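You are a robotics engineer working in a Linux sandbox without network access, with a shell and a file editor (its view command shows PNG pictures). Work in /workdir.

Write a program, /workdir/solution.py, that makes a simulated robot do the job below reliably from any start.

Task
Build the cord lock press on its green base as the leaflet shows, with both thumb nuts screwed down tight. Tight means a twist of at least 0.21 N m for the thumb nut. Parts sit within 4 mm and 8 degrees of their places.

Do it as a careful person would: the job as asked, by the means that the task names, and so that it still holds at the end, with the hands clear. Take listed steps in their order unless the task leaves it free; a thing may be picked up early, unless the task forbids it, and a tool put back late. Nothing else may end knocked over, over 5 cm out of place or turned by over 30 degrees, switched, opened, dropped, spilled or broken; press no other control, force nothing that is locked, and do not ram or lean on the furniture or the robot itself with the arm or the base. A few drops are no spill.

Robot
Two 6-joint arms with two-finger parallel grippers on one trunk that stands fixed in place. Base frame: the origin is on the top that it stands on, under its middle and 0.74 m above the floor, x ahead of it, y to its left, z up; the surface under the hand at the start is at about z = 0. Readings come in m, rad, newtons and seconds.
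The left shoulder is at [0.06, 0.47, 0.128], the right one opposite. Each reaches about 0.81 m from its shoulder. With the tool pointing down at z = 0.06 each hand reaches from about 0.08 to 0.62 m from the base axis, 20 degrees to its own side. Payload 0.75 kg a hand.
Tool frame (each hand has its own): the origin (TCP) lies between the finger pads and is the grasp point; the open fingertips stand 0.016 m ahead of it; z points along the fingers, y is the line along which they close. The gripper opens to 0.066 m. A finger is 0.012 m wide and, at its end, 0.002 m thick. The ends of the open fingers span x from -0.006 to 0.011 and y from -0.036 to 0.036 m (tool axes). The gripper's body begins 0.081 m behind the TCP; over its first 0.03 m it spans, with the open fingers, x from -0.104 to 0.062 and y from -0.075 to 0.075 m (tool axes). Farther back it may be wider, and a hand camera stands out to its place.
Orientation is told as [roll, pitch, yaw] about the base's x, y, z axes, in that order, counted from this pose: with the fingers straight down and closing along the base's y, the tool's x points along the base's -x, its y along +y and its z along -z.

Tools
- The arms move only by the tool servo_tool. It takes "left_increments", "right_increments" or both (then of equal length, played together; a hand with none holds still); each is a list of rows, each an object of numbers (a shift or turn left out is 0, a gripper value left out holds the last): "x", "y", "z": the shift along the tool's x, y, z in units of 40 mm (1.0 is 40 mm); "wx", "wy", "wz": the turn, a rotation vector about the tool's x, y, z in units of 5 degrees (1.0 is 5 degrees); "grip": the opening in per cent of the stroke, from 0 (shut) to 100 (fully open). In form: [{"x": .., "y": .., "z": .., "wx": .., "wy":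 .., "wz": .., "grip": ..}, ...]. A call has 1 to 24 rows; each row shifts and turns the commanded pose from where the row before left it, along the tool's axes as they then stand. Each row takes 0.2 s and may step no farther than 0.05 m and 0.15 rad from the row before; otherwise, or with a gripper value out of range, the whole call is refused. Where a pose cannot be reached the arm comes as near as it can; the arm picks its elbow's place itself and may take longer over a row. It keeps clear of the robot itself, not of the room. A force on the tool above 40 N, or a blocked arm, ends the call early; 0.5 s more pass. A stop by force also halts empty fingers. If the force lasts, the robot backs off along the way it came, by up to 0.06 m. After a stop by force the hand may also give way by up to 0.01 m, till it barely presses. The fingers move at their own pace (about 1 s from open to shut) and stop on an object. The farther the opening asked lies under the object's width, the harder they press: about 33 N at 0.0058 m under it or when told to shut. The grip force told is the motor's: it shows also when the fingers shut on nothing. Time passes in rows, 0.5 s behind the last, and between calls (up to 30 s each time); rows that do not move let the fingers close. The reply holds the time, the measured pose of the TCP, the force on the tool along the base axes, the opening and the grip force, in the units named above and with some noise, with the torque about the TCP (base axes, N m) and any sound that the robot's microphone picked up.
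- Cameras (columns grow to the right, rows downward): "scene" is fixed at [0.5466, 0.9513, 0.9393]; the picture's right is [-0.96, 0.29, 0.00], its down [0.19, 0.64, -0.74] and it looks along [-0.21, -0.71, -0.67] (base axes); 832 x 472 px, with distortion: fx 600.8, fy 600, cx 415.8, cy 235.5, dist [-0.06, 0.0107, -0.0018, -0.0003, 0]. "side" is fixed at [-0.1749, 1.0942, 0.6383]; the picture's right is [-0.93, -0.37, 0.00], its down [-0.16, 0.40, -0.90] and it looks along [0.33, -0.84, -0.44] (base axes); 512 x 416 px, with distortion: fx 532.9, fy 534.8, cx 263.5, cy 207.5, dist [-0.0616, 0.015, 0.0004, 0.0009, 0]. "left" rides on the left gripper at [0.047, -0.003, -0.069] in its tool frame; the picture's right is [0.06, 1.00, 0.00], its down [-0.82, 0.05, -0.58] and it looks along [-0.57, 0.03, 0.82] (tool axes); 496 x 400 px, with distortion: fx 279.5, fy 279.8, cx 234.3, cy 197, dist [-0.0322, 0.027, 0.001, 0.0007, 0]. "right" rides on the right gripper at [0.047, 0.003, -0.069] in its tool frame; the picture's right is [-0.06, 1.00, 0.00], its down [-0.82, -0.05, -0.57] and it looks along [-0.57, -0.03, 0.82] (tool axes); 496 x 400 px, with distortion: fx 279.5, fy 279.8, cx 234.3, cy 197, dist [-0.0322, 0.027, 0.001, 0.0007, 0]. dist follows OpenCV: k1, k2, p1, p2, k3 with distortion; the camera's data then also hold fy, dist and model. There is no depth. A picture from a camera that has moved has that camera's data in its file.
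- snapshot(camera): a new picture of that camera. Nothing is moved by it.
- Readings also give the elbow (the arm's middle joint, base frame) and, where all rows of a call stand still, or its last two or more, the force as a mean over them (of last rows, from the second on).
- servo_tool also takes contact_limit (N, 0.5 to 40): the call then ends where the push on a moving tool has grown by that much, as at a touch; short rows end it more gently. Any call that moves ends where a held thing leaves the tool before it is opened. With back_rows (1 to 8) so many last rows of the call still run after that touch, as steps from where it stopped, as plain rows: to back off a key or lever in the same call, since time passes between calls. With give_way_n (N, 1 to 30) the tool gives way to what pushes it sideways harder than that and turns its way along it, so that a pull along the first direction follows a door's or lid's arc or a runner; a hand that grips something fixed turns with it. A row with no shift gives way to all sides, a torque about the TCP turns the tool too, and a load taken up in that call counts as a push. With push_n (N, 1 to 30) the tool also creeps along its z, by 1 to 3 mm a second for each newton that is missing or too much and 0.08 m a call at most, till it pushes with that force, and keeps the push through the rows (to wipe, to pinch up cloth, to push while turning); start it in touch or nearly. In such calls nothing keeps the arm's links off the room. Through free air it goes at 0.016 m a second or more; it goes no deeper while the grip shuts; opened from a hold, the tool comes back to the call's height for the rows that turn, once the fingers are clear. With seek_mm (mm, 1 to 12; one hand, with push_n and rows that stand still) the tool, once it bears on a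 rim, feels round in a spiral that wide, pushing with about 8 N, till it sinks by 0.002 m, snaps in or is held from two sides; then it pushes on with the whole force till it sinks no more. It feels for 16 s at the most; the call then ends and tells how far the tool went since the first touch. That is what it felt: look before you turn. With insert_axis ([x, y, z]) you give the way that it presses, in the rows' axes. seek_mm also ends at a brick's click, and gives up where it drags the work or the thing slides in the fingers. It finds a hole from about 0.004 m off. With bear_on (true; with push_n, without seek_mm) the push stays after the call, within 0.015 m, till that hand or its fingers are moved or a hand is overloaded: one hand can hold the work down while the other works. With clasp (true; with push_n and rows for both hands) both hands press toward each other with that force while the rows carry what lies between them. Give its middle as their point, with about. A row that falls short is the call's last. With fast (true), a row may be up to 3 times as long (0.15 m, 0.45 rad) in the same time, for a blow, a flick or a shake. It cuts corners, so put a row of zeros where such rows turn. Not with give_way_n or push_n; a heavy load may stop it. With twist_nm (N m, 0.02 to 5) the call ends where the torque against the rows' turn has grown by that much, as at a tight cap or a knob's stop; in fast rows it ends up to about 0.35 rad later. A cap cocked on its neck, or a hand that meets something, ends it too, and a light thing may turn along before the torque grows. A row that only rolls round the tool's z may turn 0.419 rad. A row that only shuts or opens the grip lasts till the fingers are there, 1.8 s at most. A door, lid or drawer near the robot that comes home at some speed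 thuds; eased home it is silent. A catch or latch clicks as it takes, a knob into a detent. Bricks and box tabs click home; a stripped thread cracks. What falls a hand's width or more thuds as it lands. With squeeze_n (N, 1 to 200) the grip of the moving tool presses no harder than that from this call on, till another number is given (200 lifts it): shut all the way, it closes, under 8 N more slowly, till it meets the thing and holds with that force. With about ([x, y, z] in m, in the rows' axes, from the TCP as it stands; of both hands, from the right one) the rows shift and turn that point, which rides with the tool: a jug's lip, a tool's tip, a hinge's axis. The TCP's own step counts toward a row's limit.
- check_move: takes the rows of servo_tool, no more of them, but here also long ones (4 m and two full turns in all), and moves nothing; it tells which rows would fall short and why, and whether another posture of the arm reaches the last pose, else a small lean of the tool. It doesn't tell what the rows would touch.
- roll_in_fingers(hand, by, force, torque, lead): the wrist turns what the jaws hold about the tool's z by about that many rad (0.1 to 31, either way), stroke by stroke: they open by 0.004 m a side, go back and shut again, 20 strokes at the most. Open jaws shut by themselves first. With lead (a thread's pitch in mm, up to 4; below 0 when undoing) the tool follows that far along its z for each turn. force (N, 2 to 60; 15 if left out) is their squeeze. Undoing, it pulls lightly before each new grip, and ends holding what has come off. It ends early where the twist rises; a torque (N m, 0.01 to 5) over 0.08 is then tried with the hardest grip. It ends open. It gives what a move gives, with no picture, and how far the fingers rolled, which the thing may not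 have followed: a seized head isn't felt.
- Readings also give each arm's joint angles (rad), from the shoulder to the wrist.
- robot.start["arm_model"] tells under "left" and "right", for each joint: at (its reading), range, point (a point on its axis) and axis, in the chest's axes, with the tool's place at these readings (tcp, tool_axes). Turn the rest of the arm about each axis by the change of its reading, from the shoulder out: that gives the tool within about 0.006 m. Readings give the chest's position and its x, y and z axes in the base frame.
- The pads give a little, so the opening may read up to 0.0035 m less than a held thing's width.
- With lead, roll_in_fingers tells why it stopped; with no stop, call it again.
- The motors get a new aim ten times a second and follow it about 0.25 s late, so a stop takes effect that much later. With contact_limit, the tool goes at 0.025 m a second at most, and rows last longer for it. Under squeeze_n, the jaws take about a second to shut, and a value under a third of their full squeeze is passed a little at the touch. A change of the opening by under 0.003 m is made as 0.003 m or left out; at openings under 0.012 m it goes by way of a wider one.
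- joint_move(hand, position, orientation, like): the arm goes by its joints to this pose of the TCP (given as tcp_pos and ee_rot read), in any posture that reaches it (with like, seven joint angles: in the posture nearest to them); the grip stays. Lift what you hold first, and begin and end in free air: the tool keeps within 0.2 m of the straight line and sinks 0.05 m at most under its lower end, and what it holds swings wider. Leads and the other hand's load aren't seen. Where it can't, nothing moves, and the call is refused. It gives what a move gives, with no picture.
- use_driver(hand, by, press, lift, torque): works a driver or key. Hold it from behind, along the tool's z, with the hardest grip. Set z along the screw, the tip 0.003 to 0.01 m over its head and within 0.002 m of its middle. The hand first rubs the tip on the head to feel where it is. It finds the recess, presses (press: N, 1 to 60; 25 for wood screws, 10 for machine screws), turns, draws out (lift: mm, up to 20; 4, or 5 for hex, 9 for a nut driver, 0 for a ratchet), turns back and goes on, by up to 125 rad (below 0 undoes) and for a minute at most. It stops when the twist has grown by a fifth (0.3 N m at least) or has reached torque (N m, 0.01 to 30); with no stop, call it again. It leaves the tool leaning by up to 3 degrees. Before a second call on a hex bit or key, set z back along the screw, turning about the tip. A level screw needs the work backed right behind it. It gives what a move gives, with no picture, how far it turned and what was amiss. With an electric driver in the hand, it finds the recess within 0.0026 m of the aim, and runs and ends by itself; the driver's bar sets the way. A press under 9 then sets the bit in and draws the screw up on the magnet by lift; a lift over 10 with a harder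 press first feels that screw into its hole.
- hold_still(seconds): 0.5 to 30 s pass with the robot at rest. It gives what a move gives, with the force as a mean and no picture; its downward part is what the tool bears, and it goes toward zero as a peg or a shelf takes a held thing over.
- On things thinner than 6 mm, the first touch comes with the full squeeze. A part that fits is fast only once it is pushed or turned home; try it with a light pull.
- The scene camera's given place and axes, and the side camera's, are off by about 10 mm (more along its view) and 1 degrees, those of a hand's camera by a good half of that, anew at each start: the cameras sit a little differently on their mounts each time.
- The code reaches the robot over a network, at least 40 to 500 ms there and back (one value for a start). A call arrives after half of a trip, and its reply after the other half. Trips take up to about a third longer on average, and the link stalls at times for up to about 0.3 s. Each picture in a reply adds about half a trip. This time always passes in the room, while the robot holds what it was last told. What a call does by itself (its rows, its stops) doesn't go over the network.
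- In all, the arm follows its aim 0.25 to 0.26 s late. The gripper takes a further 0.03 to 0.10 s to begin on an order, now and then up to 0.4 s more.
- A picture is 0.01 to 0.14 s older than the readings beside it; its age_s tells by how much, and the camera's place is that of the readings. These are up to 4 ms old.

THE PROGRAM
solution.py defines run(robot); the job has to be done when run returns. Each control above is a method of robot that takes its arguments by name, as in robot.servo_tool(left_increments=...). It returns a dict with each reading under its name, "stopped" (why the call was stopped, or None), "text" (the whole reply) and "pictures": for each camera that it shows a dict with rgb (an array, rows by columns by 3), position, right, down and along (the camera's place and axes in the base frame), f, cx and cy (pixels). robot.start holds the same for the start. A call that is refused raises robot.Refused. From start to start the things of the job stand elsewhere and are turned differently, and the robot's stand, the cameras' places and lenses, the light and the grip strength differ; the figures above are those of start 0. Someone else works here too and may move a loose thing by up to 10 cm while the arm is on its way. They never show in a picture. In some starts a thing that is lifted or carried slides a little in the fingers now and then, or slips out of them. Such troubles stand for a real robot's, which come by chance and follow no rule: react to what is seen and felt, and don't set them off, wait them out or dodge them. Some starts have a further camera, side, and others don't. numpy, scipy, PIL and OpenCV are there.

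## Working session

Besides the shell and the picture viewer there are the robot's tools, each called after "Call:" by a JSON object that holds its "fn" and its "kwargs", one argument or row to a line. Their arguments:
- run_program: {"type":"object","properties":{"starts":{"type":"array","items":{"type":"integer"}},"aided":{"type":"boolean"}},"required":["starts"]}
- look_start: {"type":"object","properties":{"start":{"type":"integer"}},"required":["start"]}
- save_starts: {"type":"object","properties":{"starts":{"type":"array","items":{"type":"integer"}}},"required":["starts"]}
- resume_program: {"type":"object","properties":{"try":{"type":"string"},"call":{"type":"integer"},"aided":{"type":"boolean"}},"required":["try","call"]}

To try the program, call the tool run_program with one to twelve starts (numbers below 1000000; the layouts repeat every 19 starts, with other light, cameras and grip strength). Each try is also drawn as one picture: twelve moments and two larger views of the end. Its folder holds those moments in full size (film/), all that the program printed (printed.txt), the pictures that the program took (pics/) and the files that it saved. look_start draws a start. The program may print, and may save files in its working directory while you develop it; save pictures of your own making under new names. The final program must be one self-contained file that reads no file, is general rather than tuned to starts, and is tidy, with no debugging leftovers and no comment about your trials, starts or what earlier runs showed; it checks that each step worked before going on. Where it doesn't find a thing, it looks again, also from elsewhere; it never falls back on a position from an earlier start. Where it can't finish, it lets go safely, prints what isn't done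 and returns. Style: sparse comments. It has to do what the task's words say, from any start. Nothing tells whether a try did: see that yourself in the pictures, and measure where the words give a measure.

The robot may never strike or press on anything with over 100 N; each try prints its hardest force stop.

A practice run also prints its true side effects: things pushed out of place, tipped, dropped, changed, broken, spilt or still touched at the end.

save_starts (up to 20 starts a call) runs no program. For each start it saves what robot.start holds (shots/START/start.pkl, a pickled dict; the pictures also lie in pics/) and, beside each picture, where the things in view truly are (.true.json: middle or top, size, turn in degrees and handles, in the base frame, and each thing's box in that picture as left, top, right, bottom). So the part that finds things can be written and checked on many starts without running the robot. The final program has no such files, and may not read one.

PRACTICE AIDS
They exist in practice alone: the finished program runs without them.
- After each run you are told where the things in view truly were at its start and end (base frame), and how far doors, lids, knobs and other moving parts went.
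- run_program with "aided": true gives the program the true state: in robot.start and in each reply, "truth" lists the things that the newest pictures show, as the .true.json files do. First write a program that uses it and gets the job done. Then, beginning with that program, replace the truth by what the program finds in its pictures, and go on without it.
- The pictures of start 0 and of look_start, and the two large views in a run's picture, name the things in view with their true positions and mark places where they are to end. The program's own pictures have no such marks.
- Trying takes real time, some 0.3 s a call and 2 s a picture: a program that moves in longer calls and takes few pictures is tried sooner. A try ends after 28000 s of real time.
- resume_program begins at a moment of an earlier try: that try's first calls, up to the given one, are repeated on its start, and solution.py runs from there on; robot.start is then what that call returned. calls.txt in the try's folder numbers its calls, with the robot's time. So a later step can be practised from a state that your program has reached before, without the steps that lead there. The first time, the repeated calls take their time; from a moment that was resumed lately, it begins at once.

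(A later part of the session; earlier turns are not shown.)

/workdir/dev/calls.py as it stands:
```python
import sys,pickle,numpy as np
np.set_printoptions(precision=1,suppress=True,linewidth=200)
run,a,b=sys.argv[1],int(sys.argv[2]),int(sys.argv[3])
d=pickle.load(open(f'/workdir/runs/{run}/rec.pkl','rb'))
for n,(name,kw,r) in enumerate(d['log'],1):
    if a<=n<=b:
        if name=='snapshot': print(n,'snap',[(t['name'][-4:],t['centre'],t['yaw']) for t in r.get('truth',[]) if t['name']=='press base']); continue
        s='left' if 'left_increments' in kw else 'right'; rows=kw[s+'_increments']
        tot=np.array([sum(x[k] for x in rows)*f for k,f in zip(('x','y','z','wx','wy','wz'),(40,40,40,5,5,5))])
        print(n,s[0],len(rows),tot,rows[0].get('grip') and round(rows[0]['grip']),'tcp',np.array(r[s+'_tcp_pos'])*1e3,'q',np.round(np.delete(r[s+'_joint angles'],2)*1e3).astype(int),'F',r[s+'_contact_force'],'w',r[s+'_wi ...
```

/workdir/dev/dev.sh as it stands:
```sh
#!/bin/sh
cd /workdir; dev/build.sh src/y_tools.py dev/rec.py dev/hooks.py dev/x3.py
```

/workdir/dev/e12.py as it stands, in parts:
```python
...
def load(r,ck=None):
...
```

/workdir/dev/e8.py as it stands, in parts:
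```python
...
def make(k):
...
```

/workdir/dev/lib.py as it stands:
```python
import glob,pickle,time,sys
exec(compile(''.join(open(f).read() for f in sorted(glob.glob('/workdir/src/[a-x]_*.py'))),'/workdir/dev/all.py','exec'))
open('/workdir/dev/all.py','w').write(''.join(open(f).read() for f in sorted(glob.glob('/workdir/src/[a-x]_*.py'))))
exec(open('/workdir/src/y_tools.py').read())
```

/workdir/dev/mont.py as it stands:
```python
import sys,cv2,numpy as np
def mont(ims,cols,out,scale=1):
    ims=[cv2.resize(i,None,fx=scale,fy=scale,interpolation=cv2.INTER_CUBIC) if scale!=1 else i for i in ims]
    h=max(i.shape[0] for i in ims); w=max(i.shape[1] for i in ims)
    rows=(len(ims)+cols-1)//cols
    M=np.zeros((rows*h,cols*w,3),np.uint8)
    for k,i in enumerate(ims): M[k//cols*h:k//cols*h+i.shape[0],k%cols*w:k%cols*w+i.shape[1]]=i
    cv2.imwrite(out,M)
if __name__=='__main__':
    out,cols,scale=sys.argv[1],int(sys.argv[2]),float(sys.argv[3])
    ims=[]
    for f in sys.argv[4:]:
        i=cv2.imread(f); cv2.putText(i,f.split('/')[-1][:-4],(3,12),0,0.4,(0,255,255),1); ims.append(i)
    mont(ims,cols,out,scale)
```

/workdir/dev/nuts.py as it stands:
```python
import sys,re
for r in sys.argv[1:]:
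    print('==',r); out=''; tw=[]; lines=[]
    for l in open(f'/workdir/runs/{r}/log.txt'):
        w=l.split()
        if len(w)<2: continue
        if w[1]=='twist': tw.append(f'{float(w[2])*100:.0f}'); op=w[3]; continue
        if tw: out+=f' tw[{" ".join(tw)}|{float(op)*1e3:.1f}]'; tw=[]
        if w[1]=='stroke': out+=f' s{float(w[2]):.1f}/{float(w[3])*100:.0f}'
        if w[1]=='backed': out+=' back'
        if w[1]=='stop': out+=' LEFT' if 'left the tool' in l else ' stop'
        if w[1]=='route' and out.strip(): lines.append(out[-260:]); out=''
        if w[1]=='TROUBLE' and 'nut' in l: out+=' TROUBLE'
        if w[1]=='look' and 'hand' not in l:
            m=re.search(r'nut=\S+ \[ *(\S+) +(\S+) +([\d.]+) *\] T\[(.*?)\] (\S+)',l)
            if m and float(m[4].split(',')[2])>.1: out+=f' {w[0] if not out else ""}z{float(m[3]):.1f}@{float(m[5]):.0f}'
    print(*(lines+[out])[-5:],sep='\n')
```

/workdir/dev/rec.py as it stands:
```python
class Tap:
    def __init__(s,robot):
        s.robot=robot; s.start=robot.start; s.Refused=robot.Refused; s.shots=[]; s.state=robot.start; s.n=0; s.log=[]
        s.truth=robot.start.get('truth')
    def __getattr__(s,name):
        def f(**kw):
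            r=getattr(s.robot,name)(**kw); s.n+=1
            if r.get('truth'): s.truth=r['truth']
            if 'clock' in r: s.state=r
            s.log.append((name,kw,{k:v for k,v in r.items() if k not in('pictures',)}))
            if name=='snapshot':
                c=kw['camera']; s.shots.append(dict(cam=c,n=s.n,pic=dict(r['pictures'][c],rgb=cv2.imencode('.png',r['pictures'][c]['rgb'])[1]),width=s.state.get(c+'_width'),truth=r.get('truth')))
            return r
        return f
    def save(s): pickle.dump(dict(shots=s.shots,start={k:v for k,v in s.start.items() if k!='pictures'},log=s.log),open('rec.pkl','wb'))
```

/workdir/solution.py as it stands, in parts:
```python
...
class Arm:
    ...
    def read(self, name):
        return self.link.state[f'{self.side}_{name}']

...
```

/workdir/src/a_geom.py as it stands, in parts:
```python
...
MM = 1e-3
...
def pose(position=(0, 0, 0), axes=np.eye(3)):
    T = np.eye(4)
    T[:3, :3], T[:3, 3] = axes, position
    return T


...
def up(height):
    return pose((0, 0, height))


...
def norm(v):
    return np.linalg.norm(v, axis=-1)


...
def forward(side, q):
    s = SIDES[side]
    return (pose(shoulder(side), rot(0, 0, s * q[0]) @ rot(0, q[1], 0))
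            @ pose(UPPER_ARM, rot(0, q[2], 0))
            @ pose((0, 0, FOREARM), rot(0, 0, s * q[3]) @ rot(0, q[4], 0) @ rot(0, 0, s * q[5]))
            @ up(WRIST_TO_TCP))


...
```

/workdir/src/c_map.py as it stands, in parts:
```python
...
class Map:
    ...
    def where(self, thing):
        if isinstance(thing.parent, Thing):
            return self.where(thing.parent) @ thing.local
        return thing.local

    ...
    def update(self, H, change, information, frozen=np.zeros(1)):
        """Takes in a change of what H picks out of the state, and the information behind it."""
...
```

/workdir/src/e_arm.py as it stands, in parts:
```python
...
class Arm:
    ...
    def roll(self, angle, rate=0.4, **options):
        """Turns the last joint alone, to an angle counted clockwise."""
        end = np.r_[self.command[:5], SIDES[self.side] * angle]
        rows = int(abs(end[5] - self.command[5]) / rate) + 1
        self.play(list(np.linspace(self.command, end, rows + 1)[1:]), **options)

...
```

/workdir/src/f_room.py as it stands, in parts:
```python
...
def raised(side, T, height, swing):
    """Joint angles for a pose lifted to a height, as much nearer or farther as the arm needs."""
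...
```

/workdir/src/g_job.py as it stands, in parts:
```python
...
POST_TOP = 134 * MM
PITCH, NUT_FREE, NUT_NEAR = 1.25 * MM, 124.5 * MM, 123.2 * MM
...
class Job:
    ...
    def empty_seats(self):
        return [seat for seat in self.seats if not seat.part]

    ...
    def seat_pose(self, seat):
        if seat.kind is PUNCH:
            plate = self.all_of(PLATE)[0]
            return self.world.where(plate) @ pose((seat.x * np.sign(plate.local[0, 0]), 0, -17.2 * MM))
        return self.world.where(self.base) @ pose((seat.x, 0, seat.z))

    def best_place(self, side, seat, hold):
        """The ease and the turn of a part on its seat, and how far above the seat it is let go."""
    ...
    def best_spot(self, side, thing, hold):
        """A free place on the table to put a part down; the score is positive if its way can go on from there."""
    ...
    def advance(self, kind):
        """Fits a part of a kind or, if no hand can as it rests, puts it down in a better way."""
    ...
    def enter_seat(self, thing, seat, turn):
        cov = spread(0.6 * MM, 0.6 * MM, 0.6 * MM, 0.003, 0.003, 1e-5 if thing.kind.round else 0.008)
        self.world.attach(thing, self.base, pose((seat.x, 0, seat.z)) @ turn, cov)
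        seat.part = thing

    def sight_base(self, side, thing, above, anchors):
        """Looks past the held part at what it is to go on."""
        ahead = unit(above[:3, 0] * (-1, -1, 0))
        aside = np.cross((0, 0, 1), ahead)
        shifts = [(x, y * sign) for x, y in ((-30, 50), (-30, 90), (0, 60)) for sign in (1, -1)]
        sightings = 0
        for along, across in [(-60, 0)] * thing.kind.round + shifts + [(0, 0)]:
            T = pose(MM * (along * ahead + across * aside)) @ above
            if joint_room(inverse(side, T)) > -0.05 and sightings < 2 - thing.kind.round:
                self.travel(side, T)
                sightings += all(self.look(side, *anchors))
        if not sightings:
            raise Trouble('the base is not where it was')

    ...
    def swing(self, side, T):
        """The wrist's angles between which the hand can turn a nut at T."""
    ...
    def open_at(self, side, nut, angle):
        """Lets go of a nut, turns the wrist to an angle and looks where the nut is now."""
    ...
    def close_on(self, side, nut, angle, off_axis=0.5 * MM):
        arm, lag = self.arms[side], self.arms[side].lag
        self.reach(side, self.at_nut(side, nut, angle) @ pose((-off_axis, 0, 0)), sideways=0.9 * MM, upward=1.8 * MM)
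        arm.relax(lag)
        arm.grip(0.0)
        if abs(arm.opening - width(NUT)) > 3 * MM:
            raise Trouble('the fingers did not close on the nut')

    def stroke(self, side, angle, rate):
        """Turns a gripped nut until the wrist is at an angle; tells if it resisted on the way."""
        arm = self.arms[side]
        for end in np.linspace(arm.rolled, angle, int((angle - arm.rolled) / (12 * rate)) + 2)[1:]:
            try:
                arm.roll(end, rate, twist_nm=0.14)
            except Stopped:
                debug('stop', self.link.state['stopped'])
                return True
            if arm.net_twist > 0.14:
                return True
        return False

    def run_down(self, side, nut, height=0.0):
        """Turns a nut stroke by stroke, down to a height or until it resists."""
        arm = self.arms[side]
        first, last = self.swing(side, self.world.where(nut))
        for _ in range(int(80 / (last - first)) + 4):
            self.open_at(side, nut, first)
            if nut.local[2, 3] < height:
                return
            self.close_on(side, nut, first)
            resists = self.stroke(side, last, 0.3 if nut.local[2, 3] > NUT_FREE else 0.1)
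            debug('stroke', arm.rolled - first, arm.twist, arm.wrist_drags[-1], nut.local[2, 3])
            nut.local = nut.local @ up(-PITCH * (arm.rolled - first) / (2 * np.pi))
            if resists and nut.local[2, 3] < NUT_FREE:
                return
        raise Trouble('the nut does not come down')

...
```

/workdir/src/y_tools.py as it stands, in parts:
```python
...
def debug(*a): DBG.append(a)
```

View /tmp/m.png

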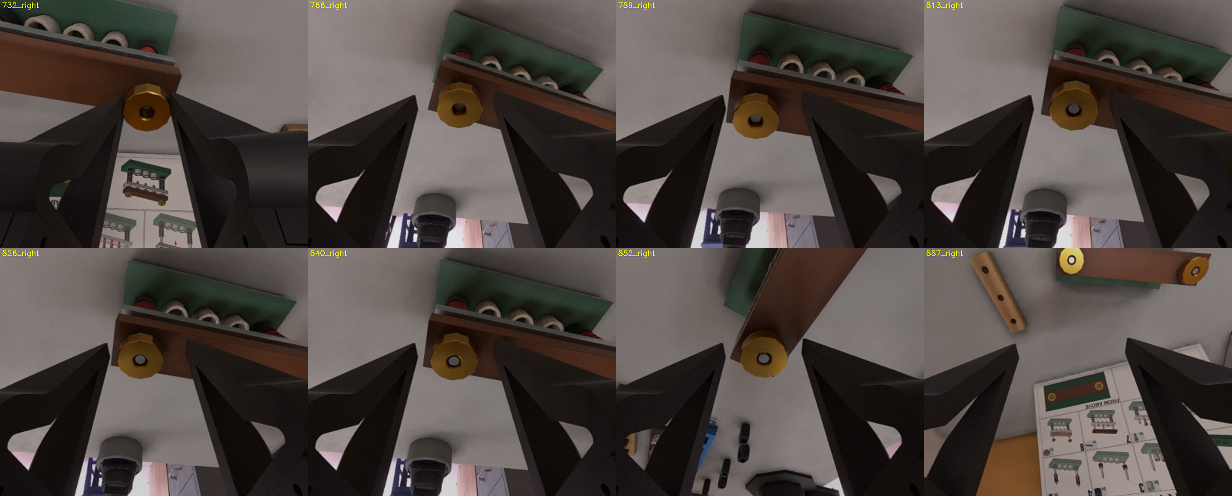

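```bash
cd /workdir; cat > dev/x9.py <<'E'
import numpy as np
def show(robot,r,tag):
    s=robot.snapshot(camera='scene'); s2=robot.snapshot(camera='right')
    t={(x['name'],*x['centre']):x for x in s['truth']+s2['truth']}.values()
    print(tag,[(x['name'][-4:],x['centre'],x['yaw'],x.get('tilt')) for x in t if x['name'] in('press base','thumb nut')],'tcp',r['right_tcp_pos'],'F',r['right_contact_force'],'T',r['right_ft_torque'],'w',r['right_width'],r.get('stopped'))
def run(robot):
    show(robot,robot.start,'start')
    for i in range(7):
        r=robot.servo_tool(right_increments=[dict(wz=-0.093/0.08727)]*2); show(robot,r,i)
E
cp dev/x9.py solution.py
```

```text
(no output)
```

Call:
{"fn": "resume_program", "kwargs": {
  "try": "026_start102",
  "call": 811,
  "aided": true
}}

```text
start 102: the program ran to its end; ended at 1172 s after 23 calls; force stops 0; side effects: none; picture: runs/027_start102/film.png
truly, at the start (base frame, m): press base middle [0.345, -0.079, 0.067], turned -101.0 degrees; press nest middle [0.39, 0.063, 0.013], turned 29.0 degrees; brass punch middle [0.167, -0.153, 0.019], turned 82.0 degrees; press nest middle [0.492, 0.022, 0.013], turned 170.0 degrees; brass punch middle [0.392, -0.43, 0.019], turned 74.0 degrees; press nest middle [0.212, -0.086, 0.013], turned -28.0 degrees; brass punch middle [0.399, -0.219, 0.019], turned 68.0 degrees; stop collar middle [0.073, -0.04, 0.01], turned -131.0 degrees; return spring middle [0.443, 0.062, 0.023], turned -124.0 degrees; stop collar middle [0.475, 0.12, 0.01], turned 121.0 degrees; return spring middle [0.507, -0.214, 0.023], turned -112.0 degrees; punch plate middle [0.246, 0.042, 0.006], turned 89.0 degrees; palm bar middle [0.447, -0.1, 0.007], turned -93.0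 degrees; thumb nut middle [0.445, -0.306, 0.007], turned -60.0 degrees; thumb nut middle [0.261, -0.384, 0.007], turned -34.0 degrees; punch holder middle [0.31, -0.27, 0.012], turned 0.0 degrees
truly, at the end (base frame, m): press base middle [0.318, -0.059, 0.067], turned -114.0 degrees; press nest middle [0.303, -0.092, 0.028], turned -39.0 degrees; brass punch middle [0.332, -0.026, 0.089], turned 163.0 degrees; press nest middle [0.333, -0.026, 0.028], turned 161.0 degrees; brass punch middle [0.303, -0.093, 0.089], turned 166.0 degrees; press nest middle [0.318, -0.059, 0.028], turned -168.0 degrees; brass punch middle [0.318, -0.06, 0.089], turned 100.0 degrees; stop collar middle [0.289, -0.125, 0.032], turned 144.0 degrees; return spring middle [0.347, 0.005, 0.064], turned -136.0 degrees; stop collar middle [0.347, 0.007, 0.032], turned 66.0 degrees; return spring middle [0.289, -0.126, 0.064], turned 134.0 degrees; punch plate middle [0.318, -0.06, 0.092], turned 66.0 degrees; palm bar middle [0.318, -0.059, 0.115], turned 66.0 degrees; thumb nut middle [0.347, 0.007, 0.128], turned -98.0 degrees; large housing middle [0.26, 0.39, 0.018], turned -85.0 degrees; large spring middle [0.43, 0.425, 0.021], turned -90.0 degrees
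start [('base', [0.318, -0.059, 0.067], -114.0, 0), (' nut', [0.289, -0.125, 0.13], -175.0, 0), (' nut', [0.347, 0.007, 0.128], -98.0, 0)] tcp [0.3238, 0.0, 0.2003] F [-4.9, -6.3, -3.6] T [0.1, -0.02, 0.03] w 0.0099 None
0 [('base', [0.318, -0.059, 0.067], -114.0, 0), (' nut', [0.289, -0.125, 0.13], -175.0, 0), (' nut', [0.347, 0.007, 0.128], -98.0, 0)] tcp [0.3248, 0.0021, 0.1907] F [3.9, 5.9, -0.5] T [0.1, 0.0, -0.04] w 0.0099 None
1 [('base', [0.318, -0.059, 0.067], -114.0, 0), (' nut', [0.347, 0.007, 0.128], -98.0, 0)] tcp [0.3251, 0.0019, 0.1929] F [5.0, 7.4, 0.9] T [-0.06, 0.0, -0.06] w 0.0099 None
2 [('base', [0.318, -0.059, 0.067], -114.0, 0), (' nut', [0.347, 0.007, 0.128], -98.0, 0)] tcp [0.324, 0.0003, 0.1965] F [-2.8, -4.6, -1.8] T [0.02, -0.08, -0.07] w 0.0099 None
3 [('base', [0.318, -0.059, 0.067], -114.0, 0), (' nut', [0.347, 0.007, 0.128], -98.0, 0)] tcp [0.3249, 0.002, 0.1894] F [6.4, 9.7, 1.7] T [0.0, 0.03, -0.06] w 0.0099 None
4 [('base', [0.318, -0.059, 0.067], -114.0, 0), (' nut', [0.347, 0.007, 0.128], -98.0, 0)] tcp [0.3249, 0.0017, 0.1899] F [5.6, 8.8, 1.7] T [-0.03, 0.11, -0.03] w 0.0099 None
5 [('base', [0.318, -0.059, 0.067], -114.0, 0), (' nut', [0.347, 0.007, 0.128], -98.0, 0)] tcp [0.3227, 0.0001, 0.1947] F [-2.4, -5.4, -2.1] T [0.02, -0.09, -0.12] w 0.0099 None
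6 [('base', [0.318, -0.059, 0.067], -114.0, 0), (' nut', [0.347, 0.007, 0.128], -98.0, 0)] tcp [0.323, 0.0013, 0.1916] F [5.6, 8.8, 1.4] T [-0.08, -0.02, -0.06] w 0.0099 None
```

```bash
cd /workdir; cp dev/final_v1.py solution.py; cat > dev/e34.py <<'E'
import sys,pickle,re,glob,numpy as np
np.set_printoptions(precision=1,suppress=True,linewidth=200)
for f in sorted(glob.glob('/workdir/runs/02[235]_*/log.txt')):
    L=open(f).read().split('\n'); i=next((i for i,l in enumerate(L) if '] backed' in l),None)
    if i is None: continue
    n=int(L[i].split(']')[0][1:]); log=pickle.load(open(f.replace('log.txt','rec.pkl'),'rb'))['log']
    name,kw,r=log[n-1]; r0=log[n-2][2]; s='left' if 'left_increments' in kw else 'right'
    d=(np.array(r[s+'_tcp_pos'])-r0[s+'_tcp_pos'])*1e3; p=np.array(r0[s+'_tcp_pos'])
    def yaw(rng):
        for k in rng:
            if k<len(log) and log[k][0]=='snapshot':
                t=[t for t in log[k][2].get('truth') or [] if t['name']=='thumb nut' and np.hypot(*(t['centre'][:2]-p[:2]))<.03]
                if t: return t[0]['yaw']
    a,b=yaw(range(n-1,0,-1)),yaw(range(n,n+200))
    st=[l for l in L[:i] if '] stroke' in l][-1].split()
    print(f[14:25],s[0],'d',d,'w',r0[s+'_width'],r[s+'_width'],'T',r[s+'_ft_torque'][2],'nut turned',b is not None and a is not None and (b-a+180)%360-180,'last stroke',st[2:5])
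E
python dev/e34.py
```

```text
022_start34 l d [-2.   1.5  0.2] w 0.0263 0.0259 T -0.13 nut turned 77.0 last stroke ['0.9688', '-0.2066', '0.0366']
022_start35 l d [-2.   1.9  0.1] w 0.0266 0.027 T -0.16 nut turned 74.0 last stroke ['1.4978', '-0.2677', '0.0128']
022_start36 l d [-2.5  3.7  0.1] w 0.026 0.026 T -0.19 nut turned 75.0 last stroke ['0.1071', '-0.2763', '0.3487']
022_start37 r d [-2.6 -3.  -0.1] w 0.0266 0.0259 T -0.27 nut turned 48.0 last stroke ['4.6932', '-0.1781', '0.0791']
022_start38 l d [-1.2  1.3  0.1] w 0.0259 0.0259 T -0.16 nut turned 75.0 last stroke ['4.6691', '-0.1199', '0.0401']
022_start39 l d [-0.5  0.4  0.1] w 0.026 0.0258 T -0.09 nut turned 72.0 last stroke ['4.39', '-0.0682', '0.0482']
023_start40 l d [ 0.1 -0.3  0.3] w 0.0261 0.0261 T -0.1 nut turned 75.0 last stroke ['4.8', '0.2621', '0.0523']
023_start41 r d [ 0.  -1.1  0.2] w 0.0269 0.0269 T -0.14 nut turned 75.0 last stroke ['2.4085', '0.2414', '0.0513']
023_start42 l d [-0.6  2.8  0.2] w 0.0269 0.0269 T -0.14 nut turned 71.0 last stroke ['2.8794', '0.2599', '0.0896']
023_start43 l d [ 0.5  2.2 -0.3] w 0.027 0.026 T -0.16 nut turned 59.0 last stroke ['3.6001', '0.2635', '0.0611']
023_start44 l d [-1.3  1.1  0.1] w 0.0268 0.0268 T -0.14 nut turned 75.0 last stroke ['1.0697', '-0.0762', '0.0319']
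023_start45 r d [-1.7 -3.8 -0.1] w 0.0269 0.0262 T -0.19 nut turned 66.0 last stroke ['2.4059', '0.2201', '0.0295']
023_start46 l d [-1.3  0.8  0.2] w 0.0262 0.0258 T -0.12 nut turned 69.0 last stroke ['1.2061', '0.2214', '0.0772']
023_start47 l d [-1.9  2.   0.2] w 0.0267 0.0267 T -0.13 nut turned 75.0 last stroke ['2.4021', '0.2327', '0.0511']
025_start59 l d [-0.1  0.2  0.2] w 0.0258 0.0258 T -0.15 nut turned 74.0 last stroke ['4.8', '0.341', '0.0895']
025_start62 l d [-0.1  0.1  0. ] w 0.0269 0.0269 T -0.11 nut turned 74.0 last stroke ['2.876', '0.356', '0.0507']
025_start67 l d [-0.1 -0.1  0.2] w 0.026 0.026 T -0.14 nut turned 76.0 last stroke ['2.0499', '0.2932', '0.0766']
025_start68 r d [ 3.9 -0.2  0.5] w 0.0266 0.0255 T -0.3 nut turned 35.0 last stroke ['2.1991', '0.0125', '0.0818']
025_start70 r d [1.9 0.6 0.5] w 0.0267 0.0259 T -0.12 nut turned 64.0 last stroke ['1.2136', '0.2594', '0.0576']
025_start71 r d [ 0.1 -2.1  0.2] w 0.0267 0.0257 T -0.15 nut turned 63.0 last stroke ['1.8031', '-0.184', '0.0479']
```

```bash
cd /workdir; python dev/calls.py 022_start36 686 700 | cut -c1-230; python dev/nuts.py 023_start45 023_start40 | cut -c1-300
```

```text
686 l 24 [  0.    0.    0.    0.    0.  134.8] None tcp [278.9  -0.8 143.6] q [ 1148   597   972   -31  1566 -2297] F [-4.3, 7.1, -3.0] w 0.0267 
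687 l 1 [0.  0.  0.  0.  0.  5.6] None tcp [278.9  -0.7 143.5] q [ 1148   597   972   -33  1566 -2391] F [0.2, -4.4, 0.3] w 0.0267 
688 l 1 [0. 0. 0. 0. 0. 0.] 62 tcp [279.4  -0.8 143.6] q [ 1148   597   972   -35  1564 -2402] F [0.8, -4.8, 0.6] w 0.0407 
689 l 13 [   0.    0.    0.    0.    0. -275.] None tcp [280.7  -1.1 145. ] q [1147  597  967  -37 1566 2388] F [1.9, -5.5, 1.3] w 0.0407 
690 snap [('base', [0.283, -0.071, 0.067], -88.0)]
691 l 1 [ 0.1 -0.2  4.  -0.3  0.3 -0.8] None tcp [281.1  -1.9 142.9] q [1145  597  974  -31 1553 2405] F [3.3, -7.0, 2.5] w 0.0407 
692 l 1 [-2.2  2.  -0.  -0.6 -0.6  0.9] None tcp [280.    0.2 142.3] q [1145  597  977  -30 1564 2403] F [3.0, -6.6, 2.2] w 0.0407 
693 l 1 [ 0.9 -0.  -1.2  0.1  0.2  0.1] None tcp [279.4   1.2 142.2] q [1145  597  977  -30 1567 2403] F [-0.2, -1.5, -1.0] w 0.0407 
694 l 1 [0. 0. 0. 0. 0. 0.] 0.0 tcp [281.2   1.9 142. ] q [1141  597  977  -30 1567 2396] F [-0.6, 1.6, -0.7] w 0.0266 
695 l 24 [  0.    0.    0.    0.    0.  137.4] None tcp [282.   -3.7 141.8] q [1143  600  974  -26 1546    9] F [5.2, -15.8, -0.3] w 0.026 
696 l 24 [  0.    0.    0.    0.    0.  137.4] None tcp [291.4   0.5 143.4] q [ 1127   599   970   -37  1546 -2356] F [-1.1, 2.2, -0.7] w 0.0 stopped in row 24 (left hand): the held thing left the tool; the commanded pose is now t
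697 l 1 [0. 0. 0. 0. 0. 0.] 62 tcp [291.4   0.4 143.5] q [ 1127   599   970   -37  1546 -2351] F [-0.4, 1.6, -0.7] w 0.041 
698 l 9 [   0.    0.    0.    0.    0. -198.] None tcp [309.4  20.9 147.6] q [1087  586  977  -61 1588 1086] F [-2.6, 19.6, 5.2] w 0.037 
699 snap [('base', [0.303, -0.083, 0.067], -85.0)]
700 l 1 [0. 0. 0. 0. 0. 0.] 71 tcp [311.5  22.4 147.7] q [1084  586  976  -61 1590 1100] F [-4.0, 21.1, 4.7] w 0.0426 
== 023_start45
 [669]z123.4@-180 z123.0@-180 s4.8/9 z121.9@-84 s4.8/9 z120.8@1 s2.4/22 z120.0@-125 back
 [717]z123.3@-148 z123.2@-148 s4.8/14 z121.6@-56 s1.2/23 z121.4@-124 tw[25 23 25 28 22 23 16 22 17 17 10 16 28 30 27 34|25.9] z121.5@-149 tw[14 6 30 31 34 32 31 35 34 35 39 38 37 38 39 42|25.9]
 [792]z120.3@-59 z120.7@-59 stop s0.2/-33 z120.6@-70 tw[17 14 15 32 42|26.2]
 [825]z121.6@176 z121.5@176 tw[8 23 43|26.2]

== 023_start40
 [926]z123.0@144 z123.0@144 s4.8/11 z122.0@-123 s4.8/26 z121.2@-37 back
 [967]z123.4@-155 z123.1@-155 s4.8/14 z122.0@-70 s2.4/29 z121.9@165 tw[28 32 38 35 38 34 40 40 41 43|26.5]
 [1018]z121.0@38 z120.8@38 stop s0.1/-34 z121.2@38 tw[12 26 40 42|25.7]
 [1051]z121.9@138 z121.6@138 tw[38 31 29 21 16 6 22 35 51|25.7]
```

```bash
cd /workdir; for k in nest collar spring plate punch bar; do echo -n "SEATED $k: "; grep -h "SEATED $k" runs/02[2-5]_*/log.txt | awk '{print $NF}' | sort -n | head -9 | tr '\n' ' '; echo -n " n="; grep -h "SEATED $k" runs/02[2-5]_*/log.txt | wc -l;  echo -n "   review: "; grep -h "] review $k" runs/02[2-5]_*/log.txt | awk '{printf "%.2f\n",$4}' | sort -n | head -12 | tr '\n' ' '; echo; done
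python - <<'E'
import glob
for r in ('101','105'):
    F=sorted(glob.glob(f'runs/026_start{r}/pics/*.png'),key=lambda f:int(f.split('/')[-1].split('_')[0]))[4:]
    import json,numpy as np
    Z=[json.load(open(f[:-3]+'json'))['position'] for f in F]; names=[f.split('/')[-1][:-4] for f in F]
    starts=[i for i in range(len(F)-20) if all('left' in n for n in names[i:i+10]) and all('right' in n for n in names[i+10:i+20]) and min(z[2] for z in Z[i:i+20])>.27]
    print(r,[names[i-4:i] for i in starts if i])
E
```

```text
SEATED nest: 0.76 0.77 0.78 0.78 0.79 0.79 0.8 0.81 0.82  n=66
   review: 0.87 0.89 0.90 0.90 0.90 0.90 0.91 0.91 0.92 0.94 
SEATED collar: None None None None None None None None None  n=44
   review: 0.87 0.88 0.93 0.96 
SEATED spring: 0.94 0.94 0.96 0.96 0.96 0.96 0.96 0.96 0.96  n=44
   review: 0.00 0.00 0.96 0.99 1.00 1.00 1.00 1.00 1.00 1.00 
SEATED plate: 0.74 0.77 0.79 0.79 0.79 0.8 0.81 0.81 0.81  n=22
   review: 0.52 0.94 0.96 
SEATED punch: None None None None None None 0.14 0.45 0.63  n=66
   review: 0.16 0.16 0.18 0.30 0.34 0.86 0.89 0.91 0.93 0.93 0.94 0.94 
SEATED bar: 0.92 0.96 0.97 0.97 0.97 0.97 0.98 0.98 0.98  n=20
   review: 0.99 
101 [['128_left', '134_left', '142_left', '152_left'], ['225_right', '237_right', '241_right', '245_left'], ['323_left', '333_left', '349_left', '353_left']]
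105 [['234_right', '237_right', '250_right', '254_right'], ['702_right', '711_right', '722_right', '729_right']]
```

```bash
cd /workdir; grep -h "SEATED collar" runs/02[2-5]_*/log.txt | awk '{print $NF}' | sort -n | tr '\n' ' '; A=runs/026_start101/pics; B=runs/026_start105/pics; python dev/mont.py /tmp/m.png 4 0.62 $A/128_left.png $A/134_left.png $A/142_left.png $A/152_left.png $A/349_left.png $A/353_left.png $B/250_right.png $B/254_right.png
```

```text
None None None None None None None None None None 0.36 0.42 0.63 0.64 0.65 0.67 0.69 0.71 0.72 0.73 0.74 0.75 0.76 0.77 0.77 0.79 0.79 0.79 0.81 0.81 0.82 0.82 0.82 0.83 0.84 0.85 0.86 0.86 0.87 0.88 0.88 0.89 0.9 0.91 
```

View /tmp/m.png

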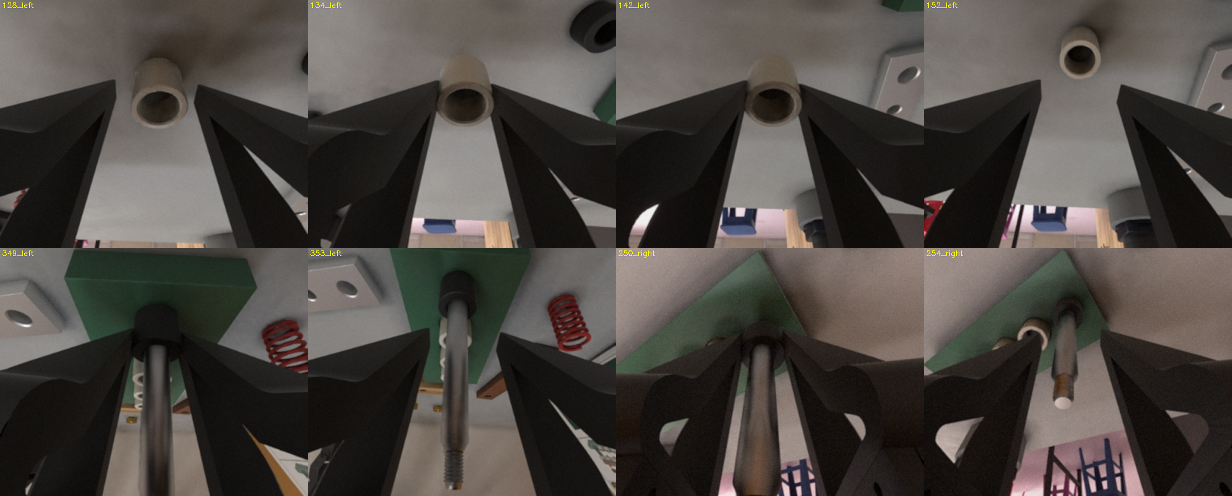

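```bash
cd /workdir; python - <<'E'
def sub(f,a,b):
    s=open(f).read(); assert s.count(a)==1,(f,a); open(f,'w').write(s.replace(a,b))
G='src/g_job.py'
sub(G,"""        sightings = 0
        for along, across in [(-60, 0)] * thing.kind.round + shifts + [(0, 0)]:
            T = pose(MM * (along * ahead + across * aside)) @ above
            if joint_room""","""        poses = [pose(MM * (x * ahead + y * aside)) @ above for x, y in [(-60, 0)] * thing.kind.round + shifts]
        sightings = 0
        for T in poses + [forward(side, raised(side, above, 0, 0))]:
            if joint_room""")
sub(G,"""    def stroke(self, side, angle, rate):
        \"\"\"Turns a gripped nut until the wrist is at an angle; tells if it resisted on the way.\"\"\"
        arm = self.arms[side]
        for end in np.linspace(arm.rolled, angle, int((angle - arm.rolled) / (12 * rate)) + 2)[1:]:
""","""    def stroke(self, side, angle, free):
        \"\"\"Turns a gripped nut until the wrist is at an angle; tells if it resisted on the way.\"\"\"
        arm, (rate, stretch) = self.arms[side], (0.3, 3.6) if free else (0.1, 0.6)
        for end in np.linspace(arm.rolled, angle, int((angle - arm.rolled) / stretch) + 2)[1:]:
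""")
sub(G,"self.stroke(side, last, 0.3 if nut.local[2, 3] > NUT_FREE else 0.1)","self.stroke(side, last, nut.local[2, 3] > NUT_FREE)")
sub(G,"""        first, last = self.swing(side, self.world.where(nut))
        start = min(first + 1.3, last)
        self.open_at(side, nut, start)
        self.close_on(side, nut, start, 1.5 * MM)
        self.arms[side].roll(first, 0.1)
        debug('backed')
""","""        \"\"\"Undoes a nut a little, in turns so short that skidding fingers stay on it.\"\"\"
        first = self.swing(side, self.world.where(nut))[0]
        for _ in range(3):
            self.open_at(side, nut, first + 0.45)
            self.close_on(side, nut, first + 0.45, 1.5 * MM)
            self.arms[side].roll(first, 0.1)
            debug('backed')
""")
E
cat dev/e8.py | head -60; cat dev/x3.py
```

```text
from lib import *
class R: pass
def make(k):
    R.start=pickle.load(open(f'/workdir/shots/{k}/start.pkl','rb')); job=Job(R)
    L=open('/workdir/dev/lay.txt').read().split('== ')[k+1].splitlines()[1:]
    for l in L:
        n=l.split('[')[0].strip(); c=eval('['+l.split('[')[1].split(']')[0]+']'); yaw=float(l.split(']')[2].split()[0])
        if n=="press base": job.base=job.world.add(BASE,flat(c[0],c[1],yaw*DEG),np.eye(6))
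        elif n in NAMES: job.world.add(NAMES[n],flat(c[0],c[1],yaw*DEG),np.eye(6))
    bar=job.all_of(BAR)[0].local; job.world.add(DRAWING,flat(max(bar[0,3]+.05,.47)+.024,bar[1,3]-.07,-np.pi/2)@DRAWING_POSE,np.eye(6))
    return job
def tumble(job,k):
    rng=np.random.default_rng(k)
    job.world.forget(job.all_of(DRAWING)[0])
    if k>=19:
        for t in job.world.things:
            if t.kind.round and rng.random()<.5: t.local=flat(*t.local[:2,3],rng.uniform(0,7))@resting(t.kind,1 if t.kind in REVERSIBLE or rng.random()<.6 else 2)
if __name__=='__main__':
  for k in map(int,sys.argv[1:]):
    job=make(k%19); tumble(job,k); t0=time.time(); out=[]; st={}
    def pick(side,thing,turn,hold): st.update(hold=hold,sc=job.ease(side,thing.local@turn@hold,HOVER,hand_points(width(thing.kind,hold)+.014),job.obstacles(thing)))
    def place(side,thing,seat):
        sc,turn,drop=job.best_place(side,seat,st['hold'])[:3]; tilt=tilt_of(st['hold'])/DEG
        q=inverse(side,job.seat_pose(seat)@turn@st['hold'])
        out.append(f'{side[0]}{tilt:.0f}'+(f'd{drop*1e3:.0f}' if drop else '')+(f'({st["sc"]:.1f},{sc:.1f})' if min(sc,st['sc'])<.45 else '')+(f'e{q[2]:.2f}' if q[2]<.65 else ''))
        job.enter_seat(thing,seat,turn)
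    def put_down(side,thing):
        sc,*spot=job.best_spot(side,thing,st['hold']); out.append(f"[{side[0]}{tilt_of(st['hold'])/DEG:.0f}{'E'*(width(thing.kind,st['hold'])!=width(thing.kind))}:{st['sc']:.1f}>{'ULI'[rest_of(spot[0])]}]" if spot else 'NOSPOT'); thing.local=spot[0]
    job.pick,job.place,job.put_down=pick,place,put_down
    for _ in range(50):
        e=[s for s in job.seats if not s.part]
        if not e: break
        try: job.advance(e[0].kind)
        except Exception as x: out.append(repr(x)); break
    print(k,*out,'%.0fs'%(time.time()-t0),flush=True)
def run(robot):
    job=dev_job(robot,globals().get('RESUME'))
    try:
        job.persist(job.build,20); job.persist(job.withdraw,3)
    except Exception:
        say(traceback.format_exc())
    say('END',sum(bool(s.part) for s in job.seats),[s.tight for s in job.seats[-2:]],'troubles',len(TROUBLES),'t=%.0f real=%.0f cpu=%.0f'%(job.link.state['clock'],time.time()-T0,time.process_time()))
    TAP[0].save()
```

```bash
cd /workdir/dev; cat > e35.py <<'E'
from e8 import *
for k in map(int,sys.argv[1:]):
    job=make(k%19); out=[]; st={}
    def pick(side,thing,turn,hold): st.update(hold=hold)
    def place(side,thing,seat):
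        sc,turn,drop=job.best_place(side,seat,st['hold'])
        above=up(POST_TOP+15*MM-seat.z)@job.seat_pose(seat)@turn@st['hold']; got=[]
        job.travel=lambda s,T: got.append(T); job.look=lambda *a:[False]
        try: job.sight_base(side,thing,above,[])
        except Trouble: pass
        shift=norm(got[-1][:3,3]-above[:3,3])*1e3 if got else -1
        out.append(f'{len(got)}'+(f'({shift:.0f})' if shift>1 else ''))
        job.enter_seat(thing,seat,turn)
    def put_down(side,thing): thing.local=job.best_spot(side,thing,st['hold'])[1]; out.append('p')
    job.pick,job.place,job.put_down=pick,place,put_down
    while job.empty_seats(): job.advance(job.empty_seats()[0].kind)
    print(k,*out,flush=True)
E
export OMP_NUM_THREADS=1; (timeout 550 python e35.py 0 1 2 3 4 5 6 7 8 9 > /tmp/a.txt 2>&1 &  timeout 550 python e35.py 10 11 12 13 14 15 16 17 18 > /tmp/b.txt 2>&1; wait); cat /tmp/a.txt /tmp/b.txt
```

```text
0 8 8 4 8 6 8 6 4 8 8 3(10) 7 8 p 8
1 4(20) 5(10) 3(20) 8 8 6 6 7 5 8 4 7 8 p 7
2 6 5(10) 8 8 7 6 6 7 8 3(10) 5 7 8 p 6
3 7 8 6 8 8 8 8 5 4 8 6 p 6 8 4
4 4 8 8 8 5 8 8 7 8 7 8 7 8 5
5 5 5 4 8 5 7 4 4 5 6 5 4 5 7
Traceback (most recent call last):
  File "/workdir/dev/e35.py", line 16, in <module>
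    while job.empty_seats(): job.advance(job.empty_seats()[0].kind)
                             ~~~~~~~~~~~^^^^^^^^^^^^^^^^^^^^^^^^^^^
  File "/workdir/dev/all.py", line 1764, in advance
    raise Trouble(f'no hand can bring a {kind.name} to its place')
lib.Trouble: no hand can bring a punch to its place
10 7 7 7 8 5 8 p 4 7 7 8 8 7 8 5
11 8 8 7 6 8 8 6 7 8 4 8 7 8 4
12 5 4 6 8 8 8 8 5 8 6 4 7 8 8
13 8 8 7 8 8 5 8 7 7 8 8 7 5 8
14 8 8 p 8 8 7 8 8 7 8 8 8 7 7 8
15 5(10) 5 4(20) 8 8 8 5 5 6 6 4 7 8 8
16 5 4 7 8 8 8 8 5 8 6 6 7 8 p 8
17 8 7 8 8 7 7 7 7 6 8 8 7 8 4
18 8 8 8 8 8 8 7 7 8 8 8 7 8 7
```

```bash
cd /workdir/dev; sed -i 's/job=make(k%19); out/job=make(k%19); tumble(job,0); out/' e35.py; export OMP_NUM_THREADS=1; (timeout 550 python e35.py 6 7 > /tmp/a.txt 2>&1 &  timeout 550 python e35.py 8 9 > /tmp/b.txt 2>&1; wait); cat /tmp/a.txt /tmp/b.txt; cd ..; python - <<'E'
import json,numpy as np
for n in ('128','134','142','152'):
    d=json.load(open(f'runs/026_start101/pics/{n}_left.json')); print(n,d['position'],d['along'])
E
sed -n '108,150p' runs/026_start101/calls.txt | awk '{printf "%s:%s:%s ",$1,$2,substr($4,1,2)}'
```

```text
6 5(20) 5(20) 1(40) 8 8 7 8 4 8 3(10) 5(10) 7 8 p 8
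7 7 6 8 8 8 8 6 7 8 4 7 7 8 3
8 5(20) 5 6 8 8 8 6 4 6 8 6 4 8 p 8
9 6(10) 8 3(10) 8 8 8 6 7 6 8 8 7 8 p 8
128 [0.4119, 0.1912, 0.091] [-0.7166, -0.0937, -0.6911]
134 [0.4101, 0.1896, 0.1355] [-0.7188, -0.0862, -0.6899]
142 [0.3254, 0.1303, 0.141] [-0.7097, -0.0956, -0.698]
152 [0.3208, 0.1314, 0.1353] [-0.7222, -0.0793, -0.6871]
108:185.0:sn 109:186.1:se 110:187.4:se 111:189.0:se 112:190.7:se 113:190.9:sn 114:192.8:se 115:194.5:se 116:196.2:se 117:198.0:se 118:199.7:se 119:207.9:se 120:208.1:sn 121:209.6:se 122:210.8:se 123:212.1:se 124:213.2:se 125:214.1:se 126:215.3:se 127:217.0:se 128:218.7:se 129:218.8:sn 130:224.6:se 131:226.3:se 132:226.4:sn 133:228.2:se 134:228.4:sn 135:231.0:se 136:231.1:sn 137:233.1:se 138:233.2:sn 139:235.8:se 140:236.0:sn 141:238.0:se 142:238.1:sn 143:242.7:se 144:242.9:sn 145:245.5:se 146:245.6:sn 147:247.6:se 148:247.8:sn 149:250.8:se 150:251.0:sn 
```

```bash
cd /workdir; dev/dev.sh; tail -3 solution.py
```

```text
        say(traceback.format_exc())
    say('END',sum(bool(s.part) for s in job.seats),[s.tight for s in job.seats[-2:]],'troubles',len(TROUBLES),'t=%.0f real=%.0f cpu=%.0f'%(job.link.state['clock'],time.time()-T0,time.process_time()))
    TAP[0].save()
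```

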